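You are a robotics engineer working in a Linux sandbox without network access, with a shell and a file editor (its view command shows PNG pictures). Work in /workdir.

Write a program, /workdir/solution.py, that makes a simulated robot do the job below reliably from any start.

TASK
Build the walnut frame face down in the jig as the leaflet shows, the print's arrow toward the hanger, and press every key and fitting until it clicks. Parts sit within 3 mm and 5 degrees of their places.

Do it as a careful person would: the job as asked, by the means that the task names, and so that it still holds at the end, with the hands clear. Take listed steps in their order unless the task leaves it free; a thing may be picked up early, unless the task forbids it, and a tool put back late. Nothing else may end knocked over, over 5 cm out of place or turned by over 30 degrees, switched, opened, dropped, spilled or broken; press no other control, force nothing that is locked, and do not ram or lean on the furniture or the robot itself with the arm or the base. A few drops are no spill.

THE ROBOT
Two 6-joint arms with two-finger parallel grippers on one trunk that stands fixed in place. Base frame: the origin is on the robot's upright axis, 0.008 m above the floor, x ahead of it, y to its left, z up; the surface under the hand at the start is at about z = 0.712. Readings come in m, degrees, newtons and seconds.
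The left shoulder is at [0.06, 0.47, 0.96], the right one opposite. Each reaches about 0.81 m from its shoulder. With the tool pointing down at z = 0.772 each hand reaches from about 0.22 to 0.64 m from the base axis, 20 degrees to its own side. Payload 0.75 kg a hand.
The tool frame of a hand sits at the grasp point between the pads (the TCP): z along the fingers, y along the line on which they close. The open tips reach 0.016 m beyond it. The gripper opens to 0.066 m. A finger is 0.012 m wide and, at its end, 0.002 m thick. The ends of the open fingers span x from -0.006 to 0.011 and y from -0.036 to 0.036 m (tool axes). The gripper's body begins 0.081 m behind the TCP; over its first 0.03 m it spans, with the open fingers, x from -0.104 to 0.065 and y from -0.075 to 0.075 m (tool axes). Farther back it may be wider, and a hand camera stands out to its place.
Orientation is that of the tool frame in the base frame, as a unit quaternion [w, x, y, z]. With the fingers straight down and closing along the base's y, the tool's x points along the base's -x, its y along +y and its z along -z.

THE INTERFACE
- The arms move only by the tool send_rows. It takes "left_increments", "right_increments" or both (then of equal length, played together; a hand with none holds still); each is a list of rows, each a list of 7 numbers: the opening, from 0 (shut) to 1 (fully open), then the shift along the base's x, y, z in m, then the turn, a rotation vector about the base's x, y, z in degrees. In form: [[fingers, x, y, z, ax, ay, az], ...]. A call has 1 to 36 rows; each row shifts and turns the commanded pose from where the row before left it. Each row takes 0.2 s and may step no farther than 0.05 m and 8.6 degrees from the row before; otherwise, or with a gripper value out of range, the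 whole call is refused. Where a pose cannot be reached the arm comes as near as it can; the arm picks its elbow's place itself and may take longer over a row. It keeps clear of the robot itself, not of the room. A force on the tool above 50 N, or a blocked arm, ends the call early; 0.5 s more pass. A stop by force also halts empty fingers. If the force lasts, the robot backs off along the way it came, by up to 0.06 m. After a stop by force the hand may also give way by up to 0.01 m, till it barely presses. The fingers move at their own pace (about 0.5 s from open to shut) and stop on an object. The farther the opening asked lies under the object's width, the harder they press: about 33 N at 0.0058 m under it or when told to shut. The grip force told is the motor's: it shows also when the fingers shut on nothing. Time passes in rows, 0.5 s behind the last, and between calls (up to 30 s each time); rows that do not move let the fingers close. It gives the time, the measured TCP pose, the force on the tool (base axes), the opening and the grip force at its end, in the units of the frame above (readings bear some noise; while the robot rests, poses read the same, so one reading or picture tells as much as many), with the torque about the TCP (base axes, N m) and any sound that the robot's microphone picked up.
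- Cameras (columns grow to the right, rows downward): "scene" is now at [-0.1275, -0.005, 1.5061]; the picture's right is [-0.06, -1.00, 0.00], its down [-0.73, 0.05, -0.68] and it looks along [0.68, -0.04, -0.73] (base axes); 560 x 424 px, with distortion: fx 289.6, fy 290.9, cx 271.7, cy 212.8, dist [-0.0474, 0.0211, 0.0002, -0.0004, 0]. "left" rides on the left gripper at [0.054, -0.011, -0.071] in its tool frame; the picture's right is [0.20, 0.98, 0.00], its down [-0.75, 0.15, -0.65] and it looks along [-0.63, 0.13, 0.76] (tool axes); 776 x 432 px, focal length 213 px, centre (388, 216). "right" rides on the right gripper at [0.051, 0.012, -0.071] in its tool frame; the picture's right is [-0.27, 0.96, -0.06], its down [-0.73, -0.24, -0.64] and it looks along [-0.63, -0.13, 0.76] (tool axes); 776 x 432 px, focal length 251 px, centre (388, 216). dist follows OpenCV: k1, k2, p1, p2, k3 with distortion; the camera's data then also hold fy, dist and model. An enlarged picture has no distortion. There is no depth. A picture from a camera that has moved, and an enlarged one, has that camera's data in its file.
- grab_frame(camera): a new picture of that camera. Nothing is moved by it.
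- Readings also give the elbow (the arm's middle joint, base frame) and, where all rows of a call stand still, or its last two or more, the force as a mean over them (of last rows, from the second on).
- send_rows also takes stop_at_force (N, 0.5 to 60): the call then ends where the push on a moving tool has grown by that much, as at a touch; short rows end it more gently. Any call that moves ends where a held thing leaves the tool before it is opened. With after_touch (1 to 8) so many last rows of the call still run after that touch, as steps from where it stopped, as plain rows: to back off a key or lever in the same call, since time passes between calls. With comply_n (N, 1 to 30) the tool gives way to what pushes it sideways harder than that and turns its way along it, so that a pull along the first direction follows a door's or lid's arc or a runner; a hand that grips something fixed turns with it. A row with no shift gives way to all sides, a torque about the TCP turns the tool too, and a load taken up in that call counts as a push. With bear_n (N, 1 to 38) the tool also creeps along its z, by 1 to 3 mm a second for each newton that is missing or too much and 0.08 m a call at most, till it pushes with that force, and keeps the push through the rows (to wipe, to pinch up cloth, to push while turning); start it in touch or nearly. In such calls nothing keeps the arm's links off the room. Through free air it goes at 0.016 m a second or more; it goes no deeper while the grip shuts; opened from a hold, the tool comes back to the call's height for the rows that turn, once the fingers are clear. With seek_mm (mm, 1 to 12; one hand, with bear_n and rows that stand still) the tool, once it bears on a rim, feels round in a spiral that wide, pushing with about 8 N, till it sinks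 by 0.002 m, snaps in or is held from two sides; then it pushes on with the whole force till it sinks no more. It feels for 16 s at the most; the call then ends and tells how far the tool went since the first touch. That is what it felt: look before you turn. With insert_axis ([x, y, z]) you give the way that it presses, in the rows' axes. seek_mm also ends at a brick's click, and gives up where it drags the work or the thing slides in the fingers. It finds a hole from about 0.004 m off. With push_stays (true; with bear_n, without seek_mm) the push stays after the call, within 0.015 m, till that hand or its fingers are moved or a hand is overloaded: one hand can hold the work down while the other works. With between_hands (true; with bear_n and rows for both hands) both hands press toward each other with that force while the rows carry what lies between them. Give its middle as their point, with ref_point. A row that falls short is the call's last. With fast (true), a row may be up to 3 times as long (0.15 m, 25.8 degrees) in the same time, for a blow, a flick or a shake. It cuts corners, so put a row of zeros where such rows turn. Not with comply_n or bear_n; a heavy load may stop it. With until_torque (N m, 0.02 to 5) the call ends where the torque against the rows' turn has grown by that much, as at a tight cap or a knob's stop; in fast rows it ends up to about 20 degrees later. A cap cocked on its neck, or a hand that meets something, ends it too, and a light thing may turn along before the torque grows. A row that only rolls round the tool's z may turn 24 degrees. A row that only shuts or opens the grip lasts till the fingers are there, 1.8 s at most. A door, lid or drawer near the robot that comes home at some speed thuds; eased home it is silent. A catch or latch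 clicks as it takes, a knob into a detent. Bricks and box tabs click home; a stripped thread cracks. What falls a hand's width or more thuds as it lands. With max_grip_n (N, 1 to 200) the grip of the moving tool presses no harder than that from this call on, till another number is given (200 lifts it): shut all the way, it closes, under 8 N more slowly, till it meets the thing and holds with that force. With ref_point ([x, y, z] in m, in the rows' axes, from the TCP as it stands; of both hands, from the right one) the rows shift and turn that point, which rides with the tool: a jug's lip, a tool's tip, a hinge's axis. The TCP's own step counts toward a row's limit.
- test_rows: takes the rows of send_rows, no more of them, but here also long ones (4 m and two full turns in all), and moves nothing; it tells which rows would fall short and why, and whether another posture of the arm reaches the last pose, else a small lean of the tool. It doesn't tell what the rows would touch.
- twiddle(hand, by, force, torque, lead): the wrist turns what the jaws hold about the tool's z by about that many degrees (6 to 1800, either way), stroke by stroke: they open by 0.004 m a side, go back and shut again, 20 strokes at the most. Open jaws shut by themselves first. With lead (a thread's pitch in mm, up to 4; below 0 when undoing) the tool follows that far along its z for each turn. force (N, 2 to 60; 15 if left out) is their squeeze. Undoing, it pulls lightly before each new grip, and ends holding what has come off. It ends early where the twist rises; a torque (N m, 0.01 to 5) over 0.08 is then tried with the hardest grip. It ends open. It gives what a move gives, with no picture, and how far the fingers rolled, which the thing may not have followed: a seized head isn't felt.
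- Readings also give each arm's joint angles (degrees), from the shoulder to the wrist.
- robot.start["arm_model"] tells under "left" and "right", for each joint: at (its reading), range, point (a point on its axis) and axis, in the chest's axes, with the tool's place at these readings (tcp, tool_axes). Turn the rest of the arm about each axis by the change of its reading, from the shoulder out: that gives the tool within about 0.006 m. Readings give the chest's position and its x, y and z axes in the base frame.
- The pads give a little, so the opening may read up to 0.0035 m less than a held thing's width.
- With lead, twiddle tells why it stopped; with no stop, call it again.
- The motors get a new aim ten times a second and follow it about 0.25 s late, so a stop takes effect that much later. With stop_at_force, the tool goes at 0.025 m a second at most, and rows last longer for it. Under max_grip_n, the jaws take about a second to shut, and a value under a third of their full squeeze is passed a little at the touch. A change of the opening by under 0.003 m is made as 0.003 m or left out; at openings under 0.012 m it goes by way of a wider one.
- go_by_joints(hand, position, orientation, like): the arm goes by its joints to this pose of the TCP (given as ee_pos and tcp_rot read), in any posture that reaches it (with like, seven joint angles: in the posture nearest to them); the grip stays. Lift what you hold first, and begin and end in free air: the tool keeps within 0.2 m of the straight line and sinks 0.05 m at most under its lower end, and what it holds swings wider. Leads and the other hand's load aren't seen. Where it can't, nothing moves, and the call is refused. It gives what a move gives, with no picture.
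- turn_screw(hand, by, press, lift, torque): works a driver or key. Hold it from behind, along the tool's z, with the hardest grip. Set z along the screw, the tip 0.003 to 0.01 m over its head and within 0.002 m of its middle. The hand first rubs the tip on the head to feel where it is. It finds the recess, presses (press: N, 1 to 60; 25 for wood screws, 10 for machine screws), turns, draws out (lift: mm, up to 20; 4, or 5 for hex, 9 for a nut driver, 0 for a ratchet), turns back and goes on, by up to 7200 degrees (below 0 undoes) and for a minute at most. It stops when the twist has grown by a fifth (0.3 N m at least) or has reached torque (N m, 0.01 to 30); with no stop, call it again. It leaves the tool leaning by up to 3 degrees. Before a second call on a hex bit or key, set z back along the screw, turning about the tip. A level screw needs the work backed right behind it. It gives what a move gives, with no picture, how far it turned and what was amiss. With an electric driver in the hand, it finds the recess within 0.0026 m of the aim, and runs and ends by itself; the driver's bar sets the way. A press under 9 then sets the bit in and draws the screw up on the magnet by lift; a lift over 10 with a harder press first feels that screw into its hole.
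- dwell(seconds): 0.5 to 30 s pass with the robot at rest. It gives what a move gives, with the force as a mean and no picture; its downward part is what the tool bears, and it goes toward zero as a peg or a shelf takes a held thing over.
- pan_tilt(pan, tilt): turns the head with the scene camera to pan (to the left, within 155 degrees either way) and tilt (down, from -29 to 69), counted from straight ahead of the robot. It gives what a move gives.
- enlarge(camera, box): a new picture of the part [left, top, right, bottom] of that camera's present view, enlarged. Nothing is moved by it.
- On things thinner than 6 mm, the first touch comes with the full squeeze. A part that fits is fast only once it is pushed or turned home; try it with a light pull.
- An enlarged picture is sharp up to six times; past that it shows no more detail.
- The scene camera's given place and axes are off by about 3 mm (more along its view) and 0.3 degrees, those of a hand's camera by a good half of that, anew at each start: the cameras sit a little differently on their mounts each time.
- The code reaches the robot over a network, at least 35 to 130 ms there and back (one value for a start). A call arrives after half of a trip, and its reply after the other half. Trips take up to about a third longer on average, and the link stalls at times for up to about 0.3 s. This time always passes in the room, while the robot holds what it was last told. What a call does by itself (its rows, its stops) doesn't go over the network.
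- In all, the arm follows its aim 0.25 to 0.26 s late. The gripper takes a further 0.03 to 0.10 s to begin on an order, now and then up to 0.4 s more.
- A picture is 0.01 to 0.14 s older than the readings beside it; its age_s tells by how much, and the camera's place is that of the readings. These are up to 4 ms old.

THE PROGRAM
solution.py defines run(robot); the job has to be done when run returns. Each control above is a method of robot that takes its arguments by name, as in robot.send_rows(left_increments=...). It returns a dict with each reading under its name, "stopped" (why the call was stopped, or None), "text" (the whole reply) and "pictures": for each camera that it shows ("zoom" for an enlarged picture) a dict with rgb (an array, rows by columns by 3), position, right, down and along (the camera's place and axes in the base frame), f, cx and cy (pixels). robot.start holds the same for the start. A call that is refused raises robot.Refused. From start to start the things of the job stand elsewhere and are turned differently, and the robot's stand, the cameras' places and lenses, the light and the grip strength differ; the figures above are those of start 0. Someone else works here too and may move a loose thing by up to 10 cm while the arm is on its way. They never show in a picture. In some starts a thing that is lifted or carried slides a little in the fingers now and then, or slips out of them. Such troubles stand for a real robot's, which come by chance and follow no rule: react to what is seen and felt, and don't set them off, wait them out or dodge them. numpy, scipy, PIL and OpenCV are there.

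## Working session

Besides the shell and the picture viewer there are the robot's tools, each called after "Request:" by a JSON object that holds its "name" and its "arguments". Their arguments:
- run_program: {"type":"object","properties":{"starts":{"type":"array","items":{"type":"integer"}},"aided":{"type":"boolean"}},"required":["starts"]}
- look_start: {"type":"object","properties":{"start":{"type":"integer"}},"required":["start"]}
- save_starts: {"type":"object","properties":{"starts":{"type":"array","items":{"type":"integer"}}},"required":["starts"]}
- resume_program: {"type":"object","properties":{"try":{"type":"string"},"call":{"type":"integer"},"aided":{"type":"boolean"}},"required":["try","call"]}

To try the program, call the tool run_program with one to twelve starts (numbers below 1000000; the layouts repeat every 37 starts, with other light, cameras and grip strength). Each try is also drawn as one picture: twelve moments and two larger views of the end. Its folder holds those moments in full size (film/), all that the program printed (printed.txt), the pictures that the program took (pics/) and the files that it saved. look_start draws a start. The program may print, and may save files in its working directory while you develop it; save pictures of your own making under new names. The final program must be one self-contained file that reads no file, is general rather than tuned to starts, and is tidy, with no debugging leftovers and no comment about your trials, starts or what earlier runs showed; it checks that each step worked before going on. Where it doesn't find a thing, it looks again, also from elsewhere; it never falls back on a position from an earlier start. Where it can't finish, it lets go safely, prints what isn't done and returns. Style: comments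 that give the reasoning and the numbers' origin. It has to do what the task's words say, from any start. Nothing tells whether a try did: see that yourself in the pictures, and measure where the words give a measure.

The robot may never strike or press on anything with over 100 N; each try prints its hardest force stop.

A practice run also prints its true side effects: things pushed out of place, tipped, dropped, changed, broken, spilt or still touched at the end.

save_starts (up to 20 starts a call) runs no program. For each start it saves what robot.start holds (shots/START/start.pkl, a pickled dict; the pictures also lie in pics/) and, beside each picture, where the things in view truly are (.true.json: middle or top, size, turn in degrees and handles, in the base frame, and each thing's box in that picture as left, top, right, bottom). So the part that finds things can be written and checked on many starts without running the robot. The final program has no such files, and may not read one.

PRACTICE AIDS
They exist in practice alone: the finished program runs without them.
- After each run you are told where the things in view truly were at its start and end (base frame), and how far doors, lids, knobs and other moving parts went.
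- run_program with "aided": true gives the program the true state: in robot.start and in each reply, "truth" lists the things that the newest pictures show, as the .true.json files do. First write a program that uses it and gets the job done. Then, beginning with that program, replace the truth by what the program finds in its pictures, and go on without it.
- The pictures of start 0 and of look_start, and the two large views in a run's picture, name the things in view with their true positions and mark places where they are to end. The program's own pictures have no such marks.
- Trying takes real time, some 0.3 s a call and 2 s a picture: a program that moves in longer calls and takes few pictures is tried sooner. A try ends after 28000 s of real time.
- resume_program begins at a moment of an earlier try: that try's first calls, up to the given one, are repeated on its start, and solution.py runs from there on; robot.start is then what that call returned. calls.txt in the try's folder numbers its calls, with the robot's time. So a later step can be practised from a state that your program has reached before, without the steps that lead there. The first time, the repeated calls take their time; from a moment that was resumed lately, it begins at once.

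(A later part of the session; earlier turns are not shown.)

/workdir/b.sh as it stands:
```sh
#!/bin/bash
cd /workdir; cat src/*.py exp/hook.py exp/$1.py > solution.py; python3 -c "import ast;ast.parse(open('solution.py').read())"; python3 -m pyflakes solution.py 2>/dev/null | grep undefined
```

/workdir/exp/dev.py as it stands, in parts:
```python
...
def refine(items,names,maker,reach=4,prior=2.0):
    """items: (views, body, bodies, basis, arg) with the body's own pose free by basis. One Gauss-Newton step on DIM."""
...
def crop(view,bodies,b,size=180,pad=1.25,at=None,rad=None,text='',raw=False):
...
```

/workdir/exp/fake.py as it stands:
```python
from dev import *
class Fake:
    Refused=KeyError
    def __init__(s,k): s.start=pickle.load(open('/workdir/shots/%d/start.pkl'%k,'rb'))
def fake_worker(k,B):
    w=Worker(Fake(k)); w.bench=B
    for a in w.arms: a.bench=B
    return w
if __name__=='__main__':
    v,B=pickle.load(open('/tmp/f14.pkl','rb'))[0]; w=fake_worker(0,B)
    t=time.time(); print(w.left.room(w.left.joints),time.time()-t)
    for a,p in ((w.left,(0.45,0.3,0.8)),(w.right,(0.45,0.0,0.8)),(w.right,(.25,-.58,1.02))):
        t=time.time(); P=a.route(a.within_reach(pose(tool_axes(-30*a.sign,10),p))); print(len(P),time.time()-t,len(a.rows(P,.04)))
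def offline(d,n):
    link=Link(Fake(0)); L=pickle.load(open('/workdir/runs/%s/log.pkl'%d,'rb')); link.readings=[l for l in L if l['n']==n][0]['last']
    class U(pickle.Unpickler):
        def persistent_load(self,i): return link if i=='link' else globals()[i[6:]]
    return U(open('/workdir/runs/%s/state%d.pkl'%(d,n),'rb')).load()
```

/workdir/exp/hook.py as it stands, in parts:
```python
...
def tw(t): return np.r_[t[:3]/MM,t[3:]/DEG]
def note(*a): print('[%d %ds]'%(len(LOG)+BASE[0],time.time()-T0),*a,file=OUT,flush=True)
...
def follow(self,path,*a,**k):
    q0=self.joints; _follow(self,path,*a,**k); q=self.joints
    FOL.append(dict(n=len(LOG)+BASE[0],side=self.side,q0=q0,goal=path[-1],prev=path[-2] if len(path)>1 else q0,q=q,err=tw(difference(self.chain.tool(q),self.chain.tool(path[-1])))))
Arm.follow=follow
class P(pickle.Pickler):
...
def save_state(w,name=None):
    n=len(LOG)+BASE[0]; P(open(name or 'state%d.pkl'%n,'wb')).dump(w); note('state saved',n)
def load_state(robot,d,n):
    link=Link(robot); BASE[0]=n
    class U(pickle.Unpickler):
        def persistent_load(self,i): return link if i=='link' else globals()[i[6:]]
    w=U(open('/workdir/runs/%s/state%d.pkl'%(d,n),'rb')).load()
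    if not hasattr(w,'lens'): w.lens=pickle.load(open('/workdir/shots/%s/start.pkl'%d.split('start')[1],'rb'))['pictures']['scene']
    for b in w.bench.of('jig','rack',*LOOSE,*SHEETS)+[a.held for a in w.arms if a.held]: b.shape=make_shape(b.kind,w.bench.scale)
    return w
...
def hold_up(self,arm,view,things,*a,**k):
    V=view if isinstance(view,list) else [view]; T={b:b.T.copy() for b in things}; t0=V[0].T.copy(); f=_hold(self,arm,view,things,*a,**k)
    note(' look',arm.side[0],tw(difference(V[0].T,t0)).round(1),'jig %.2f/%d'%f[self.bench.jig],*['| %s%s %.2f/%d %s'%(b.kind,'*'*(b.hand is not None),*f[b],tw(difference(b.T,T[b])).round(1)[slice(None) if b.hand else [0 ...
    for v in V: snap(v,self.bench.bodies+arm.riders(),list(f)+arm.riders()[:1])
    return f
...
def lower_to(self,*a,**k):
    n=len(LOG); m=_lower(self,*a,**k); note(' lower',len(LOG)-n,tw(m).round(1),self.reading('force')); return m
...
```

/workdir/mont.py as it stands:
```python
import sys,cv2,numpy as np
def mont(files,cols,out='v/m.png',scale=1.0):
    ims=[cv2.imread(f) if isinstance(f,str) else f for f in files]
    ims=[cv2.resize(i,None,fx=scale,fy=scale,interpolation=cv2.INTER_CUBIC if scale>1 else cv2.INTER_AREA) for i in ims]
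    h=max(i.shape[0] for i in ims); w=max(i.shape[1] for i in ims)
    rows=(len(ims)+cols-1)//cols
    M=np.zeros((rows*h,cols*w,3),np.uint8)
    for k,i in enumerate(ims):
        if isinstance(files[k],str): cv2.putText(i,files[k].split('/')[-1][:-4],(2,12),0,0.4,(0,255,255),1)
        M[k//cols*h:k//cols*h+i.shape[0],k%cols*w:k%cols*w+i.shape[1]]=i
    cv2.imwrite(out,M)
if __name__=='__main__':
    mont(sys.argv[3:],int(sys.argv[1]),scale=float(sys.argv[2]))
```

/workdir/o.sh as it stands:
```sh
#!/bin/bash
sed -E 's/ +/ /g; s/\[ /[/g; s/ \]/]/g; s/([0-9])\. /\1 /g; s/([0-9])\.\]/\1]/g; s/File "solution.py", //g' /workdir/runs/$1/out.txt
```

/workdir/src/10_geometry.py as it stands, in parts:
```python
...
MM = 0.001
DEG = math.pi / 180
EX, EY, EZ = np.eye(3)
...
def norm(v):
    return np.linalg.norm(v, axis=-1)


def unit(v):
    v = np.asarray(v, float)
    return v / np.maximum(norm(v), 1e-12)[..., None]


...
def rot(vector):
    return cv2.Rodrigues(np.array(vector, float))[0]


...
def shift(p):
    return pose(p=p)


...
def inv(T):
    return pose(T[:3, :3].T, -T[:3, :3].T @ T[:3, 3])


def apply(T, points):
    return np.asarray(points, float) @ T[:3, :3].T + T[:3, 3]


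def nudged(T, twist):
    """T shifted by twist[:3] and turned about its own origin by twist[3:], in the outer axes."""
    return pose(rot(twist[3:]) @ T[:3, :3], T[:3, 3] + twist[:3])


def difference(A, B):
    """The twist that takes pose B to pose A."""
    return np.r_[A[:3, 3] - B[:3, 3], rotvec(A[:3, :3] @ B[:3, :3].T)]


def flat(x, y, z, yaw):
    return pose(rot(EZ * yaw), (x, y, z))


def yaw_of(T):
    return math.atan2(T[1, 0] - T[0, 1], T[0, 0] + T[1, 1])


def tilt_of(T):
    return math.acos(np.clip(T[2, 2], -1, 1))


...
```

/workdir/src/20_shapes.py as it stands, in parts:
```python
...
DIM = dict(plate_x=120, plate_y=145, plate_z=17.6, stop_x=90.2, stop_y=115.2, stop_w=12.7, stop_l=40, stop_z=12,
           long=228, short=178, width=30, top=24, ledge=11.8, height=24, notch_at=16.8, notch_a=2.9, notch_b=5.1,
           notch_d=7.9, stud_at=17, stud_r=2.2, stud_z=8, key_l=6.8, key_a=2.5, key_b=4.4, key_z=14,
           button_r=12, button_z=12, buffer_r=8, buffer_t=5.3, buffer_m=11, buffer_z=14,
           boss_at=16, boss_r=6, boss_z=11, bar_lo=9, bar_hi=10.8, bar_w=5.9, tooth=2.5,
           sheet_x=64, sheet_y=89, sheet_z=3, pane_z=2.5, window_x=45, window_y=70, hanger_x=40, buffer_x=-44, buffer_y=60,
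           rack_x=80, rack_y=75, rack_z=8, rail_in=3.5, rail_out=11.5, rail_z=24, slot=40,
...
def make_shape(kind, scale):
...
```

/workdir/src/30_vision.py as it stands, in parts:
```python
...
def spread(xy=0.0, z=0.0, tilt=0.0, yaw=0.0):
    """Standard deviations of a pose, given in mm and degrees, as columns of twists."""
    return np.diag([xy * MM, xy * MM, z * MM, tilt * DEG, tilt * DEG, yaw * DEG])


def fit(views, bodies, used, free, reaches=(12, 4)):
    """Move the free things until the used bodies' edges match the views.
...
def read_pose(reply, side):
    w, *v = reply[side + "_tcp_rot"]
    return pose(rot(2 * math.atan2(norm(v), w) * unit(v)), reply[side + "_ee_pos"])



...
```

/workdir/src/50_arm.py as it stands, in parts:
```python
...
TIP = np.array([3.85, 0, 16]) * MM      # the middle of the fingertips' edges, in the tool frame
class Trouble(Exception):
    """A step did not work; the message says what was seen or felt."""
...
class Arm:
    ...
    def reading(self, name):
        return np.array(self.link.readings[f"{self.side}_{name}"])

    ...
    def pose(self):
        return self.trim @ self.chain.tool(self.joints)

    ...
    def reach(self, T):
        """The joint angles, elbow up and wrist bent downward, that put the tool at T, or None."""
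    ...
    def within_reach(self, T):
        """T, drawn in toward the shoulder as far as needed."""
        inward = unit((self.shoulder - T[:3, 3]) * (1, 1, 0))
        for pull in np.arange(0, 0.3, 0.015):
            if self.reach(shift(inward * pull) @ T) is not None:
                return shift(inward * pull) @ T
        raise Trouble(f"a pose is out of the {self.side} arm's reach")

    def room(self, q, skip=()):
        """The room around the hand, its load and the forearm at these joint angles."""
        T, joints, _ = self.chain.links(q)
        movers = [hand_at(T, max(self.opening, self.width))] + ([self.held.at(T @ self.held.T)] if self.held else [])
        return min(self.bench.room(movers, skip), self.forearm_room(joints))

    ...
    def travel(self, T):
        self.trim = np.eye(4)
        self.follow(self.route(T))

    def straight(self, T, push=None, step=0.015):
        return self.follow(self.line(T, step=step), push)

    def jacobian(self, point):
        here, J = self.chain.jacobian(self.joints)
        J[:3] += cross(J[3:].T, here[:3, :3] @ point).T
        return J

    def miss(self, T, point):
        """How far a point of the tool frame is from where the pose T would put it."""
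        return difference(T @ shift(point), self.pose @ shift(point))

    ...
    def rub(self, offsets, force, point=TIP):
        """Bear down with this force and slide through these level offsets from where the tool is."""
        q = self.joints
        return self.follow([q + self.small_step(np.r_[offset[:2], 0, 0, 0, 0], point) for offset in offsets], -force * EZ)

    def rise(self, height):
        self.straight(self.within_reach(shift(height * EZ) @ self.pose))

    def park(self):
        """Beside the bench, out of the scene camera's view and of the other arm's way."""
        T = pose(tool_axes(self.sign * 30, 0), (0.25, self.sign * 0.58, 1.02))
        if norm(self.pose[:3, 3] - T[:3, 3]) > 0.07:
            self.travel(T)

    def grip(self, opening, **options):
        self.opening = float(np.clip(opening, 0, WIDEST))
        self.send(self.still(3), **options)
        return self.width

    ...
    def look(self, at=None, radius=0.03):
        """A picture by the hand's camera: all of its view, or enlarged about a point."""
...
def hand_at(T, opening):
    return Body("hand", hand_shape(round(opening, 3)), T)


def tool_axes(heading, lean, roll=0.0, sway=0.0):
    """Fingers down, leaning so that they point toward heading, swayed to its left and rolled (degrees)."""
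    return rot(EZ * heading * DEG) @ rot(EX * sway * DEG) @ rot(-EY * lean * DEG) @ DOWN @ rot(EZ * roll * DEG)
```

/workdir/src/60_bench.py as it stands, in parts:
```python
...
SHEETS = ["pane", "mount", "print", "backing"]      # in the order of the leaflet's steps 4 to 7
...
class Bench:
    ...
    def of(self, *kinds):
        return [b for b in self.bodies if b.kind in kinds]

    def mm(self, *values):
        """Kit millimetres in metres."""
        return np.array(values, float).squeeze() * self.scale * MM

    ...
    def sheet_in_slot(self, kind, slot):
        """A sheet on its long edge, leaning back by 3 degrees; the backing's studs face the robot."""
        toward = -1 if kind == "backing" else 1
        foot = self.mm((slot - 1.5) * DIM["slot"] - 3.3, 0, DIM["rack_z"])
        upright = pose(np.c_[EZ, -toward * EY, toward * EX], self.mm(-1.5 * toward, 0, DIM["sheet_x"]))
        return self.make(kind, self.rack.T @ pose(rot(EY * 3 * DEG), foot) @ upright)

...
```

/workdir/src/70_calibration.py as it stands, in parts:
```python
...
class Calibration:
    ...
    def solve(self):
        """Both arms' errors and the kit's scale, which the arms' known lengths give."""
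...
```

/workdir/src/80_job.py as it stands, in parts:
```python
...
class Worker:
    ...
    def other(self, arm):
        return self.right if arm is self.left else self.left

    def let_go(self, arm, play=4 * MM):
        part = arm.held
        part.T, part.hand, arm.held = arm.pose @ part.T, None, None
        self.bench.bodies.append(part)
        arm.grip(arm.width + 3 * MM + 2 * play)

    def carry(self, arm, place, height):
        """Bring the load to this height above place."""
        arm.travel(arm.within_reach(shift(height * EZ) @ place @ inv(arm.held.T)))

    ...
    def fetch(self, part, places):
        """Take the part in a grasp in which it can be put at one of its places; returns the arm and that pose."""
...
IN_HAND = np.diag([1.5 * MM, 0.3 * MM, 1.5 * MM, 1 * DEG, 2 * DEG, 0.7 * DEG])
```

View /workdir/v/m.png

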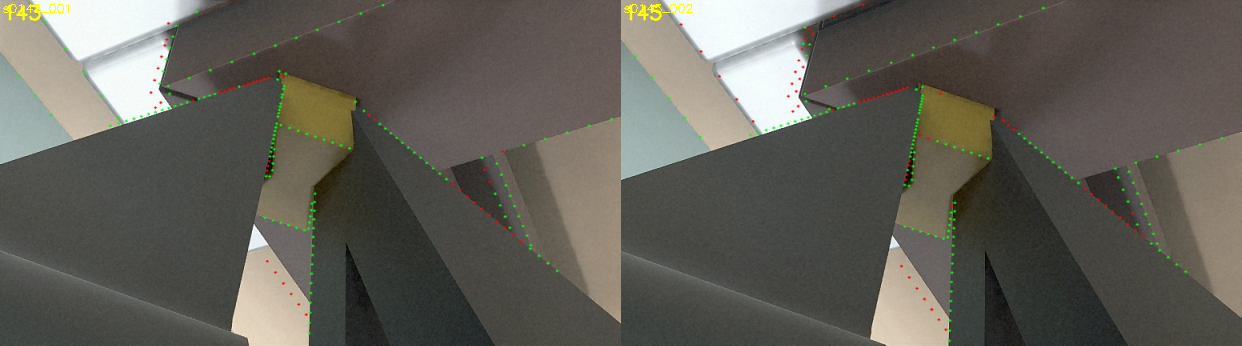

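```bash
cd /workdir && cat >> exp/hook.py <<'EOF'
def extra(r): return [l for l in r['text'].splitlines() if not l.startswith(('left','right','chest','head','time_s'))]
EOF
cat > exp/e11.py <<'EOF'
def socket(w,i):
    B=w.bench; c=DIM['notch_at']/2**.5; P=[]
    for k,s in ((i,1),((i+1)%4,-1)):
        m=w.frame[k]; P.append(m.T@flat(*B.mm(s*(DIM[m.kind]/2-c),c,DIM['height']),s*45*DEG))
    note('halves',tw(difference(inv(P[0])@P[1],np.eye(4))))
    return nudged(P[0],difference(P[1],P[0])/2)
def go(robot):
    w=load_state(robot,'016_start3',141); B=w.bench
    i=1; S=socket(w,i); arm=w.left; part=arm.held
    ms={w.frame[k]:spread(0.7,0,0,0.3) for k in (i,(i+1)%4)}
    def see():
        w.hold_up(arm,[arm.look(),arm.look(S[:3,3]+0.005*EZ,0.025)],{part:IN_HAND if part.hand else spread(1,2,2,2),**ms}); S2=socket(w,i)
        note('key in socket frame',tw(difference(inv(S2)@(arm.pose if part.hand else np.eye(4))@part.T,np.eye(4))))
    goal=S@shift(-3*MM*EZ)@inv(part.T)
    r=arm.straight(goal,-EZ,0.003); note(extra(r),tw(arm.miss(goal,TIP)),arm.reading('force')); see()
    w.let_go(arm); R=arm.pose[:3,:3]
    arm.rise(0.02); part.T=S@shift(-8*MM*EZ); see()
    arm.grip(0); corner=np.array([DIM['tip_a' if R[2,0]>0 else 'tip_b'],0,16])*MM
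    top=apply(part.T,B.mm(0,0,14)); goal=pose(R,top-R@corner)
    arm.lower_to(shift(4*MM*EZ)@goal,corner); save_state(w)
    for f in (3,8,14,20,27,35):
        r=arm.straight(goal if f==3 else shift(-2*MM*EZ)@arm.pose,-f*EZ); note(f,extra(r),tw(arm.miss(goal,corner)),arm.reading('force'))
        if extra(r): note({k:v for k,v in r.items() if not k.startswith(('left','right','text','pic','chest'))}); break
    arm.rise(0.02); arm.grip(0.03); part.T=S@shift(-12*MM*EZ); see()
EOF
sed -i 's/q0=self.joints; _follow(self,path,\*a,\*\*k); q=self.joints/q0=self.joints; r=_follow(self,path,*a,**k); q=self.joints/; s/^Arm.follow=follow/    return r\nArm.follow=follow/' exp/hook.py; ./b.sh e11
```

```text
(no output)
```

Request:
{"name": "resume_program", "arguments": {"try": "016_start3", "call": 141}}

```text
start 3: the program ran to its end; ended at 299 s after 16 calls; force stops 0; side effects: the hand isn't clear of mitre front; picture: runs/018_start3/film.png
truly, at the start (base frame, m): long moulding middle [0.52, 0.273, 0.733], turned -176.0 degrees; short moulding middle [0.519, 0.132, 0.733], turned -166.0 degrees; long moulding middle [0.438, 0.362, 0.733], turned -2.0 degrees; short moulding middle [0.426, 0.205, 0.733], turned 167.0 degrees; acrylic pane middle [0.444, -0.356, 0.789], turned -95.0 degrees; window mount middle [0.484, -0.359, 0.789], turned -95.0 degrees; red pickup print middle [0.524, -0.363, 0.789], turned -95.0 degrees; studded backing board middle [0.561, -0.367, 0.789], turned -95.0 degrees; dovetail key middle [0.331, -0.032, 0.724], turned -120.0 degrees; retaining button middle [0.366, -0.227, 0.723], turned -159.0 degrees; dovetail key middle [0.327, -0.352, 0.724], turned -51.0 degrees; retaining button middle [0.332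, 0.306, 0.723], turned 120.0 degrees; dovetail key middle [0.284, -0.234, 0.724], turned 28.0 degrees; retaining button middle [0.247, -0.428, 0.723], turned 59.0 degrees; dovetail key middle [0.293, -0.04, 0.724], turned -124.0 degrees; sawtooth hanger middle [0.322, 0.152, 0.722], turned -8.0 degrees
truly, at the end (base frame, m): long moulding middle [0.401, -0.05, 0.751], turned -95.0 degrees; short moulding middle [0.484, 0.041, 0.751], turned 174.0 degrees; long moulding middle [0.548, -0.064, 0.751], turned 85.0 degrees; short moulding middle [0.465, -0.156, 0.751], turned -5.0 degrees; acrylic pane middle [0.444, -0.356, 0.789], turned -95.0 degrees; window mount middle [0.484, -0.359, 0.789], turned -95.0 degrees; red pickup print middle [0.524, -0.363, 0.789], turned -95.0 degrees; studded backing board middle [0.561, -0.367, 0.789], turned -95.0 degrees; dovetail key middle [0.407, 0.052, 0.752], turned 174.0 degrees; retaining button middle [0.366, -0.227, 0.723], turned -159.0 degrees; retaining button middle [0.332, 0.306, 0.723], turned 120.0 degrees; dovetail key middle [0.284, -0.234, 0.724], turned 28.0 degrees; retaining button middle [0.247, -0.428, 0.723], turned 59.0 degrees; dovetail key middle [0.293, -0.04, 0.724], turned -124.0 degrees; sawtooth hanger middle [0.322, 0.152, 0.722], turned -8.0 degrees; wall buffer middle [0.261, -0.379, 0.724], turned -166.0 degrees
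```

```bash
cd /workdir && ./o.sh 018_start3; python3 mont.py 2 0.8 $(ls runs/018_start3/s*.jpg | sed -n '2p;4p;6p')
```

```text
[141 0s] halves [0.85 -0.16 -0 0 0 0.19]
[142 1s] [] [0.34 -0.52 1.82 -0.12 -0 0.02] [0.9 -1.5 2.4]
[144 3s] look l [0.5 0 0.5 0 0.2 -0] jig 0.92/134 | key* 0.91/47 [-0 -0 0 0.1 0.1 -0] | short 0.85/176 [0.2 0.1 -0.1] | long 0.76/54 [0.4 0.6 0]
[144 3s] halves [0.52 -0.4 -0 0 0 0.34]
[144 3s] key in socket frame [0.09 -0.24 -4.4 -0.41 0.02 -0.01]
[148 6s] look l [-0.2 -0.1 0.2 -0 0.2 -0.2] jig 0.92/164 | key 0.97/76 [0.9 1 -0.1] | short 0.91/194 [0.2 0.1 -0] | long 0.87/117 [0.1 0.1 -0.1]
[148 6s] halves [0.52 -0.32 -0 0 0 0.31]
[148 6s] key in socket frame [-0.61 -0.12 -12.11 0.45 0 -0.05]
[151 9s] lower 2 [-0.6 -0.9 -0 -0.5 -0.2 -0] [-6.9 7.1 0.7]
[151 9s] state saved 151
[152 9s] 3 [] [-0.69 -0.12 0.3 -0.29 -0.06 0.22] [3.8 -2.8 10.9]
[153 10s] 8 ['heard: snap'] [-0.6 -0.41 1.2 -0.18 -0.02 0.17] [-4.8 4.9 11.8]
[153 10s] {'stopped': None, 'time_s': 296.1, 'head pan, tilt': [0.0, 52.0], 'heard': 'snap'}
[157 13s] look l [0.4 0.1 -0.1 -0 0 -0] jig 0.90/174 | key 0.96/49 [0.8 0.3 -0.2] | short 0.89/187 [0.3 -0 0.1] | long 0.89/142 [0.1 -0.2 -0.1]
[157 13s] halves [0.58 -0.29 -0 0 0 0.19]
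[157 13s] key in socket frame [-0.05 0.11 -13.95 0.07 0.05 -0.13]
```

View /workdir/v/m.png

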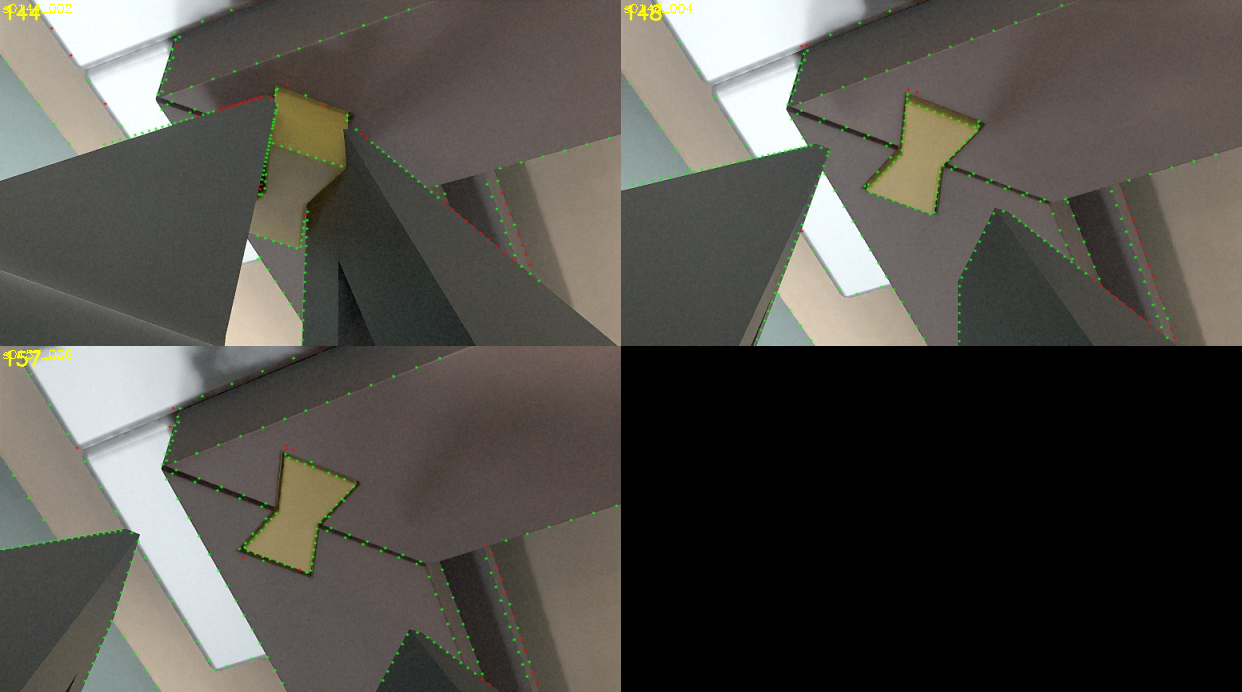

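```bash
cd /workdir
cat > exp/f19.py <<'EOF'
from fake import *
for d,n in (('013_start3',78),('013_start7',89)):
  w=offline(d,n); L=pickle.load(open('runs/%s/log.pkl'%d,'rb')); S=pickle.load(open('runs/%s/start.pkl'%d,'rb'))
  for a in w.arms:
    T=read_pose(S,a.side); X=[];Y=[];Q=[]
    for l in L:
        rows=l['kw'].get(a.side+'_increments')
        if not rows: continue
        for r in rows: T=nudged(T,np.r_[r[1:4],np.radians(r[4:])])
        w.link.readings=l['last']; q=a.joints; c=a.nominal.solve(T,q)
        if c is None: continue
        J=a.nominal.jacobian(q)[1]; X.append(J.T@np.r_[a.reading('force'),a.reading('ft_torque')]); Y.append((c-q)/DEG); Q.append(q)
    X,Y=np.array(X),np.array(Y)
    for j in range(6):
        p=np.polyfit(X[:,j],Y[:,j],1); print('%s j%d k=%.2f off=%.2f sd %.2f->%.2f'%(a.side[0],j,1/p[0],p[1],Y[:,j].std(),(Y[:,j]-np.polyval(p,X[:,j])).std()),end=' | ')
    print()
print(np.c_[X[-22:,:3],Y[-22:,:3]])
EOF
python3 exp/f19.py
```

```text
l j0 k=-10.41 off=-0.13 sd 0.43->0.43 | l j1 k=-9.74 off=0.69 sd 1.49->1.49 | l j2 k=-1.48 off=-0.67 sd 1.98->1.65 | l j3 k=-0.41 off=0.76 sd 1.69->1.67 | l j4 k=1.73 off=-0.48 sd 1.55->1.41 | l j5 k=0.04 off=-0.89 sd 1.48->1.36 | 
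r j0 k=-9.63 off=0.18 sd 0.46->0.46 | r j1 k=1.99 off=1.29 sd 0.48->0.44 | r j2 k=-1.24 off=-0.36 sd 0.84->0.68 | r j3 k=0.67 off=-0.27 sd 1.44->1.43 | r j4 k=0.55 off=-1.19 sd 1.07->0.89 | r j5 k=0.05 off=0.41 sd 1.48->1.45 | 
l j0 k=-5.09 off=0.10 sd 0.33->0.32 | l j1 k=-5.88 off=0.57 sd 1.02->1.01 | l j2 k=-2.51 off=0.17 sd 1.45->1.37 | l j3 k=-0.98 off=0.18 sd 1.63->1.62 | l j4 k=-12.34 off=-1.12 sd 1.32->1.32 | l j5 k=-0.11 off=-0.22 sd 1.61->1.58 | 
r j0 k=-1.94 off=-0.04 sd 0.48->0.39 | r j1 k=-3.53 off=0.66 sd 0.80->0.76 | r j2 k=-1.59 off=0.12 sd 1.06->0.68 | r j3 k=-1.14 off=0.80 sd 2.02->2.01 | r j4 k=1.68 off=-1.10 sd 1.12->1.00 | r j5 k=0.08 off=-0.96 sd 2.11->2.06 | 
[[ 0.07 -1.01 -0.89  0.5   0.45  0.13]
 [-0.22 -1.09 -1.    0.53  0.09  1.37]
 [-0.15 -0.66 -0.83 -0.54  1.4   0.12]
 [ 0.07 -0.93 -0.54 -0.51  1.37 -1.3 ]
 [ 0.07 -1.5  -1.   -0.38  0.27  0.62]
 [ 0.55 -1.29 -1.1   0.35  0.92 -0.17]
 [-0.88 -1.35 -1.    0.38  0.48  0.91]
 [-0.44 -0.72 -0.6  -0.18 -0.28  1.95]
 [-0.15 -1.02 -0.74  0.27  0.62  1.4 ]
 [ 0.07 -0.38 -0.4   0.37  1.48  1.01]
 [-0.15 -0.46  0.17 -0.41  1.27  0.04]
 [ 0.05 -0.4   0.67 -0.41  1.43 -0.36]
 [ 0.37 -0.13  1.4  -0.61  1.54 -0.97]
 [ 0.19 -0.64  1.14 -0.53  1.45 -0.76]
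 [ 0.94  1.75  2.87 -0.58  1.07 -1.92]
 [ 0.7   1.03  2.28 -0.73  0.66 -1.04]
 [ 1.04 -0.48  0.73 -0.59  0.88 -0.92]
 [ 1.53 -0.24  2.65 -0.71  1.07 -1.67]
 [ 1.21  1.22  2.5  -0.54  0.44 -0.7 ]
 [ 0.16  1.77  1.02 -0.44 -2.27 -0.43]
 [ 0.03 -0.48 -0.86  0.31  0.96  1.05]
 [-0.46 -0.25  0.72  0.8   0.99 -1.08]]
```

```bash
cd /workdir && ./rep <<'EOF'
@@@ 50
            self.readings = reply
===
            self.readings = reply
        self.clicks += any(word in str(reply.get("heard")) for word in ("snap", "click"))
@@@ 80
        return arm


# How
===
        return arm

    # ----- steps 3, 8 and 9: keys and fittings

    def close_look(self, arm, part, seat):
        """Measure a part against its seat; returns the part's pose in the seat's frame."""
        views = [arm.look(), arm.look(apply(seat.T, EZ * (seat.depth + 5 * MM)), part.shape.radius + 0.015)]
        things = {body: spread(0.7, 0.2 * (body.kind == "backing"), 0, 0.3) for body in seat.bodies}
        self.match = self.hold_up(arm, views, {part: IN_HAND if part.hand else spread(1, 3, 3, 2), **things})[part][0]
        return inv(seat.T) @ (arm.pose @ part.T if part.hand else part.T)

    def insert(self, part, seat):
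        """Start a key in its socket, or a fitting on its studs, and let it drop."""
        started = shift(EZ * (seat.depth - 3 * MM))
        arm, place = self.fetch(part, [seat.T @ started])
        started = inv(seat.T) @ place
        self.carry(arm, place, 0.015)
        self.close_look(arm, part, seat)
        arm.lower_to(shift(6 * MM * EZ) @ seat.T @ started @ inv(part.T), part.T[:3, 3], MM)
        self.close_look(arm, part, seat)
        for swing in (0, 1.5, 2.5, 3.5, 2, 3, 4.5):
            goal, point = seat.T @ started @ inv(part.T), part.T[:3, 3]
            if swing:
                miss = arm.miss(goal, point)[:3]
                ring = [rot(EZ * k * 60 * DEG) @ unit(miss * (1, 1, 0)) * swing * MM for k in range(7)]
                arm.rub([miss + offset for offset in ring] + [miss], 3, point)
            else:
                arm.straight(shift(OFFSET) @ goal, -0.5 * EZ, 0.003)
            there = self.close_look(arm, part, seat)
            note("  IN", swing, tw(difference(there, started)), arm.reading("force"), self.link.clicks)
            if there[2, 3] < seat.depth - 2 * MM:
                break
        else:
            raise Trouble(f"the {part.kind} did not go into its seat")
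        self.let_go(arm)
        arm.rise(0.02)
        part.T = seat.T @ flat(0, 0, 2 * MM, yaw_of(started))
        there = self.close_look(arm, part, seat)
        note("  DROPPED", tw(difference(there, flat(0, 0, 0, yaw_of(started)))), self.link.clicks)

    def press_stance(self, spot, part):
        """The arm and the tool's pose for pressing with a corner of the shut fingertips, leaning no more than needed."""
        options = []
        for arm, lean in itertools.product(self.arms, (12, 22, 30, 37, 43, 48, 52)):
            out = spot - arm.shoulder
            R = tool_axes(math.atan2(out[1], out[0]) / DEG, lean)
            T = pose(R, spot - R @ CORNER)
            q = arm.reach(T)
            if q is not None and self.bench.room([hand_at(shift(3 * MM * EZ) @ T, 0)], [part]) > 0:
                # A hard push puts the shoulder's command 6 degrees beyond where it stands.
                options.append((lean / 20 + max(0, (q[1] - arm.chain.high[1]) / DEG + 9), arm, T))
        if not options:
            raise Trouble(f"no hand can press the {part.kind}")
        return min(options, key=lambda option: option[0])[1:]

    def press(self, part, seat):
        """Press a part home, harder and harder, until it clicks."""
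        top = part.shape.high * EZ
        arm, T = self.press_stance(apply(part.T, top), part)
        self.other(arm).park()
        arm.opening = 0.03
        arm.travel(arm.within_reach(shift(0.018 * EZ) @ T))
        self.close_look(arm, part, seat)
        arm.grip(0)
        T[:3, 3] = apply(part.T, top) - T[:3, :3] @ CORNER
        arm.lower_to(shift(4 * MM * EZ) @ T, CORNER)
        clicks = self.link.clicks
        for force in (3, 10, 17, 24, 30, 36):
            arm.straight(T if force == 3 else shift(-2 * MM * EZ) @ arm.pose, -force * EZ)
            note("  PRESS", force, tw(arm.miss(T, CORNER)), arm.reading("force"), self.link.clicks)
            if self.link.clicks > clicks:
                break
        arm.rise(0.02)
        arm.grip(0.03)
        there = self.close_look(arm, part, seat)
        note("  HOME", there[:3, 3] / MM, tilt_of(there) / DEG)


OFFSET = np.zeros(3)


class Seat:
    """Where a part belongs, given on each of the bodies that hold it, and how far it slides to get there."""

    def __init__(self, kind, depth, places):
        self.kind, self.depth, self.places, self.bodies = kind, depth, places, list(places)

    @property
    def T(self):
        poses = [body.T @ place for body, place in self.places.items()]
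        return nudged(poses[0], difference(poses[-1], poses[0]) / 2)


def key_seat(bench, first, second):
    """The socket in the mitre between two mouldings that follow each other."""
    c = DIM["notch_at"] / 2 ** 0.5
    places = {m: flat(*bench.mm(end * (DIM[m.kind] / 2 - c), c, DIM["height"] - DIM["key_z"]), end * 45 * DEG)
              for m, end in ((first, 1), (second, -1))}
    return Seat("key", bench.mm(DIM["key_z"]), places)


def button_seat(bench, moulding):
    return Seat("button", bench.mm(DIM["stud_z"]), {moulding: shift(bench.mm(0, DIM["stud_at"], DIM["height"]))})


# How
@@@ 50
TIP = np.array([3.85, 0, 16]) * MM      # the middle of the fingertips' edges, in the tool frame
===
TIP = np.array([3.85, 0, 16]) * MM      # the middle of the fingertips' edges, in the tool frame
CORNER = np.array([8.3, 0, 16]) * MM    # the end of these edges that is lower when the tool leans forward
EOF
cat > exp/e12.py <<'EOF'
def go(robot):
    w=load_state(robot,'015_start3',128); B=w.bench; done=[]
    OFFSET[:]=(0.0012,0.0012,0)
    for i in (0,3,2,1):
        seat=key_seat(B,w.frame[i],w.frame[(i+1)%4]); part=min([b for b in B.of('key') if b not in [d[0] for d in done]],key=lambda b:norm(b.middle-seat.T[:3,3]))
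        note('KEY',i,tw(difference(inv(seat.T)@seat.bodies[1].T@seat.places[seat.bodies[1]],np.eye(4)))*2)
        w.insert(part,seat); done.append((part,seat)); w.done=done; save_state(w)
    for part,seat in done[::-1]: w.press(part,seat)
    save_state(w)
    for i in (2,0):
        seat=button_seat(B,w.frame[i]); part=min([b for b in B.of('button') if b not in [d[0] for d in done]],key=lambda b:norm(b.middle-seat.T[:3,3]))
        w.insert(part,seat); done.append((part,seat)); w.press(part,seat)
EOF
./b.sh e12
```

```text
(no output)
```

Request:
{"name": "resume_program", "arguments": {"try": "015_start3", "call": 128}}

```text
start 3: the program ran to its end; ended at 580 s after 220 calls; force stops 0; side effects: the hand isn't clear of mitre knob1; picture: runs/019_start3/film.png
truly, at the start (base frame, m): long moulding middle [0.52, 0.273, 0.733], turned -176.0 degrees; short moulding middle [0.519, 0.132, 0.733], turned -166.0 degrees; long moulding middle [0.438, 0.362, 0.733], turned -2.0 degrees; short moulding middle [0.426, 0.205, 0.733], turned 167.0 degrees; acrylic pane middle [0.444, -0.356, 0.789], turned -95.0 degrees; window mount middle [0.484, -0.359, 0.789], turned -95.0 degrees; red pickup print middle [0.524, -0.363, 0.789], turned -95.0 degrees; studded backing board middle [0.561, -0.367, 0.789], turned -95.0 degrees; dovetail key middle [0.331, -0.032, 0.724], turned -120.0 degrees; retaining button middle [0.366, -0.227, 0.723], turned -159.0 degrees; dovetail key middle [0.327, -0.352, 0.724], turned -51.0 degrees; retaining button middle [0.332, 0.306, 0.723], turned 120.0 degrees; dovetail key middle [0.284, -0.234, 0.724], turned 28.0 degrees; retaining button middle [0.247, -0.428, 0.723], turned 59.0 degrees; dovetail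 key middle [0.293, -0.04, 0.724], turned -124.0 degrees; sawtooth hanger middle [0.322, 0.152, 0.722], turned -8.0 degrees
truly, at the end (base frame, m): long moulding middle [0.401, -0.05, 0.751], turned -95.0 degrees; short moulding middle [0.483, 0.042, 0.751], turned 174.0 degrees; long moulding middle [0.547, -0.064, 0.751], turned 85.0 degrees; short moulding middle [0.465, -0.156, 0.751], turned -6.0 degrees; acrylic pane middle [0.444, -0.356, 0.789], turned -95.0 degrees; window mount middle [0.484, -0.359, 0.789], turned -95.0 degrees; red pickup print middle [0.524, -0.363, 0.789], turned -95.0 degrees; studded backing board middle [0.561, -0.367, 0.789], turned -95.0 degrees; dovetail key middle [0.56, 0.037, 0.752], turned -94.0 degrees; retaining button middle [0.403, -0.05, 0.765], turned 105.0 degrees; retaining button middle [0.546, -0.064, 0.765], turned 155.0 degrees; dovetail key middle [0.541, -0.166, 0.752], turned 174.0 degrees; retaining button middle [0.247, -0.428, 0.723], turned 59.0 degrees; sawtooth hanger middle [0.322, 0.152, 0.722], turned -8.0 degrees; wall buffer middle [0.261, -0.379, 0.724], turned -166.0 degrees; wall buffer middle [0.298, -0.457, 0.724], turned -49.0 degrees
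```

```bash
cd /workdir && ./o.sh 019_start3 | grep -v " look"
```

```text
[128 0s] KEY 0 [0.48 0.27 -0 0 0 0.06]
[128 0s] take key left (0, -34, 0, 8.5) [324 -31 727]
[133 6s] lower 1 [0.1 -1.3 1.9 0.1 -0.2 -0.1] [-2.1 4.8 4.3]
[134 7s] width 7.6 of 8.8 32.9
[139 13s] lower 2 [-0 -0.5 -0 -0.3 -0.5 -0] [-7.8 6 1.3]
[144 16s] IN 0 [-0.15 -1.64 3.36 0.07 0.28 0.05] [-2.4 0.5 4.4] 0
[147 20s] IN 1.5 [-0.77 -1.22 3.01 0.27 0.74 0.44] [3.2 -3 8.6] 0
[150 24s] IN 2.5 [-0.04 0.44 0.41 0.54 0.59 0.22] [1.8 -1.8 3.8] 0
[154 27s] DROPPED [-0.4 0.19 1.52 0.54 0.88 -0.49] 0
[154 27s] state saved 154
[154 27s] KEY 3 [0.29 1.37 -0 0 0 -0.1]
[154 28s] take key right (90, -10, 0, 8.5) [276 -234 727]
[159 34s] lower 1 [0.9 0.3 0.2 -0.2 -0.2 -0.2] [-2.6 -2.7 1.6]
[160 35s] width 12.6 of 13.6 33.1
[165 44s] lower 2 [-0.7 -0.2 -0.2 -0.2 0.3 0.2] [-2.7 -1.7 1.2]
[170 48s] IN 0 [0.9 1.04 1.53 -0.12 -0.01 -0.28] [-10.7 -6.9 6.1] 0
[173 53s] IN 1.5 [-0.93 2.21 -4.71 3.98 0.64 0.05] [-5.4 -4.2 2.9] 0
[177 57s] DROPPED [0.43 -0.38 4.93 -0.87 -4.04 0.42] 0
[177 57s] state saved 177
[177 57s] KEY 2 [-0.28 0.17 0 0 0 -0.11]
[177 57s] take key right (0, -19, 0, 8.5) [285 -40 727]
[181 62s] lower 1 [0.8 -0.2 -0.3 0.1 0 -0.1] [-3.2 -3 2.3]
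[182 63s] width 7.6 of 8.8 33.5
[187 72s] lower 2 [-0.1 0.6 -0.1 -0.2 0.1 0.2] [-0.7 -0.2 1.2]
[192 75s] IN 0 [-0.27 2.86 1.26 0.03 -0.56 -0.02] [-3.9 -2.8 5] 0
[195 79s] IN 1.5 [-0.71 0.06 -2.07 -0.68 -0.28 0.13] [-2.3 -3.7 2] 0
[199 82s] DROPPED [-0.38 0.97 0.37 2.05 -0.99 -0.28] 0
[199 83s] state saved 199
[199 83s] KEY 1 [0.78 1.33 -0 0 0 -0.23]
[199 83s] take key right (0, 19, 0, 8.5) [319 -351 727]
[204 88s] lower 2 [-1.1 -0.2 0.2 0.1 -0 0.4] [1.5 -0.2 0.4]
[205 89s] width 7.8 of 8.8 33.2
[211 97s] lower 3 [0.3 -1.3 -0.7 0.1 -0.1 -0.1] [-4.7 -6.8 1.1]
[216 101s] IN 0 [-2.97 -1.73 2.46 -0.11 0.05 0.09] [-0.4 1.3 3.3] 0
[219 106s] IN 1.5 [0.27 0.04 -2.28 0.21 -1.52 -0.51] [-1.4 -2.2 0.8] 0
[223 109s] DROPPED [0.17 0.16 1.36 0.33 -0.75 -1.1] 0
[223 109s] state saved 223
[230 119s] lower 2 [0.7 -0 -0.2 -0.4 -0.6 0] [-1.3 1.6 2.4]
[231 120s] PRESS 3 [0.19 0.14 -0.86 -0.15 -0.03 0.14] [0 0.9 8.1] 0
[232 122s] PRESS 10 [0.37 0.48 0.34 -0.26 0.02 0.23] [0.1 0 15.2] 1
[236 125s] HOME [0.17 -0.08 -0.19] 0.9203234964613655
[242 135s] lower 1 [-0.4 0 0 -0.3 0 0.1] [0.8 0.5 2.6]
[243 136s] PRESS 3 [0.11 0.71 -0.5 0.23 0.13 -0.3] [-3.1 -3.8 7.2] 1
[244 137s] PRESS 10 [0.1 1.18 0.79 0.28 0.28 -0.29] [-3 -2.4 18.1] 2
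[248 140s] HOME [0.09 -0.38 1.26] 1.7490951199415108
[253 144s] lower 1 [-0.8 -1 -1.2 -0.3 -0.1 0.2] [-5.9 -3.2 2]
[254 145s] PRESS 3 [-1.59 0.22 0.06 0.06 0.25 -0.12] [1 1.2 9.6] 2
[255 146s] PRESS 10 [-1.94 0.42 0.74 0.13 0.39 -0.11] [-7.6 -4.7 15.8] 3
[259 149s] HOME [-0.2 -0.38 0.41] 1.8476976473435487
[265 159s] lower 1 [0.3 1.4 0.1 -0.1 0.1 -0.1] [-8 5.5 1.6]
[266 160s] PRESS 3 [0.25 1.7 -0.33 0.2 -0 0] [-0.6 0.1 10.1] 3
[267 161s] PRESS 10 [0.21 1.68 1.06 0.23 0.1 -0.01] [-5.3 4.5 15.4] 4
[271 164s] HOME [0.04 0.08 0.01] 0.5919688610778987
[271 164s] state saved 271
[271 164s] take button right (0, -10, 0, 5) [358 -226 726]
[277 172s] lower 2 [1.3 -0.6 -0.3 0.5 -0.6 -0.2] [-0.4 -0.4 0.9]
[278 173s] width 22.5 of 24.0 32.5
[282 179s] lower 1 [-0 -0.9 -1.2 -0.2 0 -0.2] [-3.3 -4.3 1.5]
[287 183s] IN 0 [-1.14 0.63 -0.64 0.06 0.11 -0.21] [-5.3 -5.3 2.1] 4
[291 187s] DROPPED [-0.19 -0.72 1.63 -4.25 -0.71 0.1] 4
[296 193s] lower 1 [0 -1.3 -0.4 -0.3 0.2 -0.2] [0.2 0.4 2.1]
[297 193s] PRESS 3 [-0.07 -1.89 1.03 -0.34 0.05 -0.1] [-1.4 -1.2 4.1] 4
[298 195s] PRESS 10 [-0.36 -2.1 1.43 -0.35 0.04 0.05] [-3.5 -4.4 16] 4
[299 197s] PRESS 17 [-0.38 -1.93 1.63 -0.41 0.15 0] [-1.8 -4.1 21.4] 4
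[300 199s] PRESS 24 [-0.13 -1.51 2.63 -0.37 0.03 0.15] [2.1 0 28.5] 5
[304 203s] HOME [0.19 -1.45 2.76] 9.356997386776309
[304 203s] take button left (0, 0, 0, 5) [325 308 726]
[309 211s] lower 1 [-1.5 0.3 -0.1 0.1 0.2 -0.1] [1.3 -0.2 2.2]
[310 212s] width 22.5 of 24.0 33.0
[313 220s] take button right (0, -27, 0, 5) [313 8 726]
[318 229s] lower 1 [0.3 -0.3 0.6 0.1 0.3 -0.3] [-1 -4.2 2.5]
[319 230s] width 23.1 of 24.0 32.8
[325 243s] lower 2 [-0.2 0.9 -0.8 0.3 -0.1 0.4] [-3.9 -3.2 1.8]
[330 247s] IN 0 [0.13 -0.24 -1.88 0.33 0.1 -0.21] [-2.8 -2.3 1.9] 5
[334 250s] DROPPED [-0.8 0.12 1 0.76 -0.04 0.65] 5
[341 256s] lower 3 [1.3 1.3 2.3 0.6 -0.6 0.1] [1.8 1.8 1.3]
[342 257s] PRESS 3 [0.95 -0.29 -0.42 -0.04 -0.38 0.26] [5.2 4 -0.7] 5
[343 258s] PRESS 10 [0.74 -0.61 0.79 -0.34 -0.24 0.18] [1 1.6 15.4] 5
[344 259s] PRESS 17 [0.21 -0.54 1.88 -0.6 0.02 0.26] [3.5 2.5 25.4] 6
[348 263s] HOME [-0.75 0.95 0.67] 1.3325734632392898
```

```bash
cd /workdir
sed -i 's/window_x=45, window_y=70, hanger_x=40, buffer_x=-44, buffer_y=60/window_x=44, window_y=69, hanger_x=30, buffer_x=-30, buffer_y=38/' src/20_shapes.py
cat > exp/f20.py <<'EOF'
from fake import *
R=pickle.load(open('/tmp/f14.pkl','rb')); out=[]
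for k in (3,6):
    v,B=R[k]; G=B.of('rack',*SHEETS)
    for b in G: b.shape=make_shape(b.kind,B.scale)
    out.append(crop(v,G,G[0],620,1,at=B.rack.middle+0.055*EZ,rad=0.135))
cv2.imwrite('v/m.png',np.hstack(out))
w=fake_worker(0,B); print(w.left.chain.low/DEG,w.left.chain.high/DEG)
EOF
python3 exp/f20.py
```

```text
[-175. -104.    2. -175. -105. -175.] [175.  70. 178. 175. 126. 175.]
```

View /workdir/v/m.png

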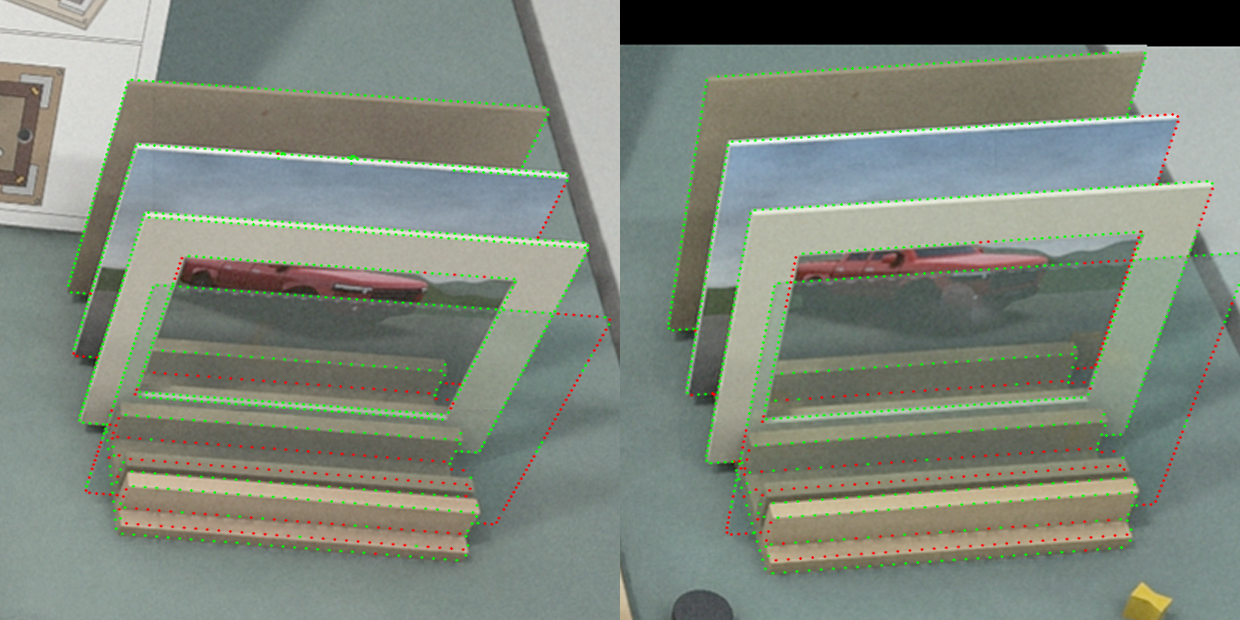

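```bash
cd /workdir && cat > exp/f20.py <<'EOF'
from fake import *
R=pickle.load(open('/tmp/f14.pkl','rb')); out=[]
mk=make_shape.__wrapped__
DIM.update(rack_z=6,rail_z=26,rail_out=10.5)
for v,B in R:
    for b in B.of('rack',*SHEETS): b.shape=mk(b.kind,B.scale)
for it in range(6):
    print(refine([([v],B.rack,B.bodies,spread(.01,0,0,0),('rack',B.scale)) for v,B in R],['rack_x','rack_y','rack_z','rail_in','rail_out','rail_z'],lambda a:mk(*a),4 if it<3 else 2.5))
for it in range(3):
  for v,B in R:
    for b in B.of(*SHEETS): fit([v],B.bodies,[b],[([b],spread(1,0.5,0.5,0.3))],(4,3))
  print(refine([([v],b,B.bodies,spread(1,.5,.5,.3),(b.kind,B.scale)) for v,B in R for b in B.of('mount','print','backing')],['sheet_x','sheet_y','sheet_z','window_x','window_y'],lambda a:mk(*a),3))
for k,kind in enumerate(SHEETS):
    D=np.array([tw(difference(inv(B.rack.T)@B.of(kind)[0].T,inv(B.rack.T)@B.sheet_in_slot(kind,k).T)) for v,B in R]); print(kind,D.mean(0),D.std(0))
for k in range(0,27,3):
    T=json.load(open(glob.glob('shots/%d/pics/*scene.true.json'%k)[0])); T=T if isinstance(T,list) else T['things']
    s=[t for t in T if t['name']=='long moulding'][0]['size'][0]/228
    print(k,[(np.array(t['size'])/s).round(1).tolist()+[t['tilt']] for t in T if any(n in t['name'] for n in('pane','mount','print','backing'))])
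EOF
python3 exp/f20.py
```

```text
rack_x=80.84(0.07) rack_y=74.90(0.06) rack_z=7.07(0.09) rail_in=4.27(0.07) rail_out=12.08(0.07) rail_z=26.29(0.07)
rack_x=81.07(0.08) rack_y=74.80(0.06) rack_z=7.45(0.10) rail_in=4.96(0.05) rail_out=12.62(0.05) rail_z=25.75(0.04)
rack_x=81.11(0.08) rack_y=74.72(0.06) rack_z=7.54(0.10) rail_in=5.30(0.05) rail_out=12.76(0.05) rail_z=25.60(0.04)
rack_x=81.15(0.08) rack_y=74.66(0.07) rack_z=7.62(0.11) rail_in=5.68(0.05) rail_out=12.90(0.05) rail_z=25.71(0.04)
rack_x=81.16(0.08) rack_y=74.64(0.07) rack_z=7.66(0.11) rail_in=5.77(0.05) rail_out=12.96(0.05) rail_z=25.79(0.04)
rack_x=81.17(0.08) rack_y=74.63(0.07) rack_z=7.68(0.11) rail_in=5.78(0.05) rail_out=12.98(0.05) rail_z=25.81(0.04)
sheet_x=64.19(0.09) sheet_y=89.07(0.04) sheet_z=2.56(0.09) window_x=43.17(0.09) window_y=68.08(0.07)
sheet_x=64.12(0.11) sheet_y=89.06(0.05) sheet_z=2.54(0.18) window_x=42.98(0.12) window_y=67.99(0.08)
sheet_x=64.07(0.11) sheet_y=89.07(0.05) sheet_z=2.51(0.18) window_x=42.86(0.12) window_y=67.96(0.08)
pane [ 0.37 -0.19  0.12 -0.05  0.15  0.03] [0.22 0.16 0.12 0.17 0.13 0.09]
mount [ 0.16  0.01  0.2   0.02  0.13 -0.  ] [0.11 0.06 0.08 0.17 0.15 0.09]
print [ 0.18  0.17  0.47  0.03  0.36 -0.03] [0.18 0.1  0.08 0.14 0.14 0.07]
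backing [-0.26 -0.21  0.16 -0.1   0.4  -0.11] [0.21 0.11 0.16 0.18 0.14 0.11]
0 [[178.6, 128.2, 2.8, 87], [178.6, 128.2, 2.8, 87], [178.6, 128.2, 2.8, 87], [178.6, 128.2, 9.5, 87]]
3 [[178.0, 128.0, 3.0, 87], [178.0, 128.0, 3.0, 87], [178.0, 128.0, 3.0, 87], [178.0, 128.0, 9.0, 87]]
6 [[177.9, 127.7, 2.8, 87], [177.9, 127.7, 2.8, 87], [177.9, 127.7, 2.8, 87], [177.9, 127.7, 9.5, 87]]
9 [[177.9, 127.9, 2.1, 87], [177.9, 127.9, 3.2, 87], [177.9, 127.9, 3.2, 87], [177.9, 127.9, 8.5, 87]]
12 [[177.9, 127.9, 2.1, 87], [177.9, 127.9, 3.2, 87], [177.9, 127.9, 3.2, 87], [177.9, 127.9, 8.5, 87]]
15 [[178.1, 128.1, 2.8, 87], [178.1, 128.1, 2.8, 87], [178.1, 128.1, 2.8, 87], [178.1, 128.1, 9.4, 87]]
18 [[177.7, 128.4, 2.1, 87], [177.7, 128.4, 3.1, 87], [177.7, 128.4, 3.1, 87], [177.7, 128.4, 9.2, 87]]
21 [[178.5, 127.9, 2.1, 87], [178.5, 127.9, 3.1, 87], [178.5, 127.9, 3.1, 87], [178.5, 127.9, 9.3, 87]]
24 [[178.6, 128.3, 3.0, 87], [178.6, 128.3, 3.0, 87], [178.6, 128.3, 3.0, 87], [178.6, 128.3, 8.9, 87]]
```

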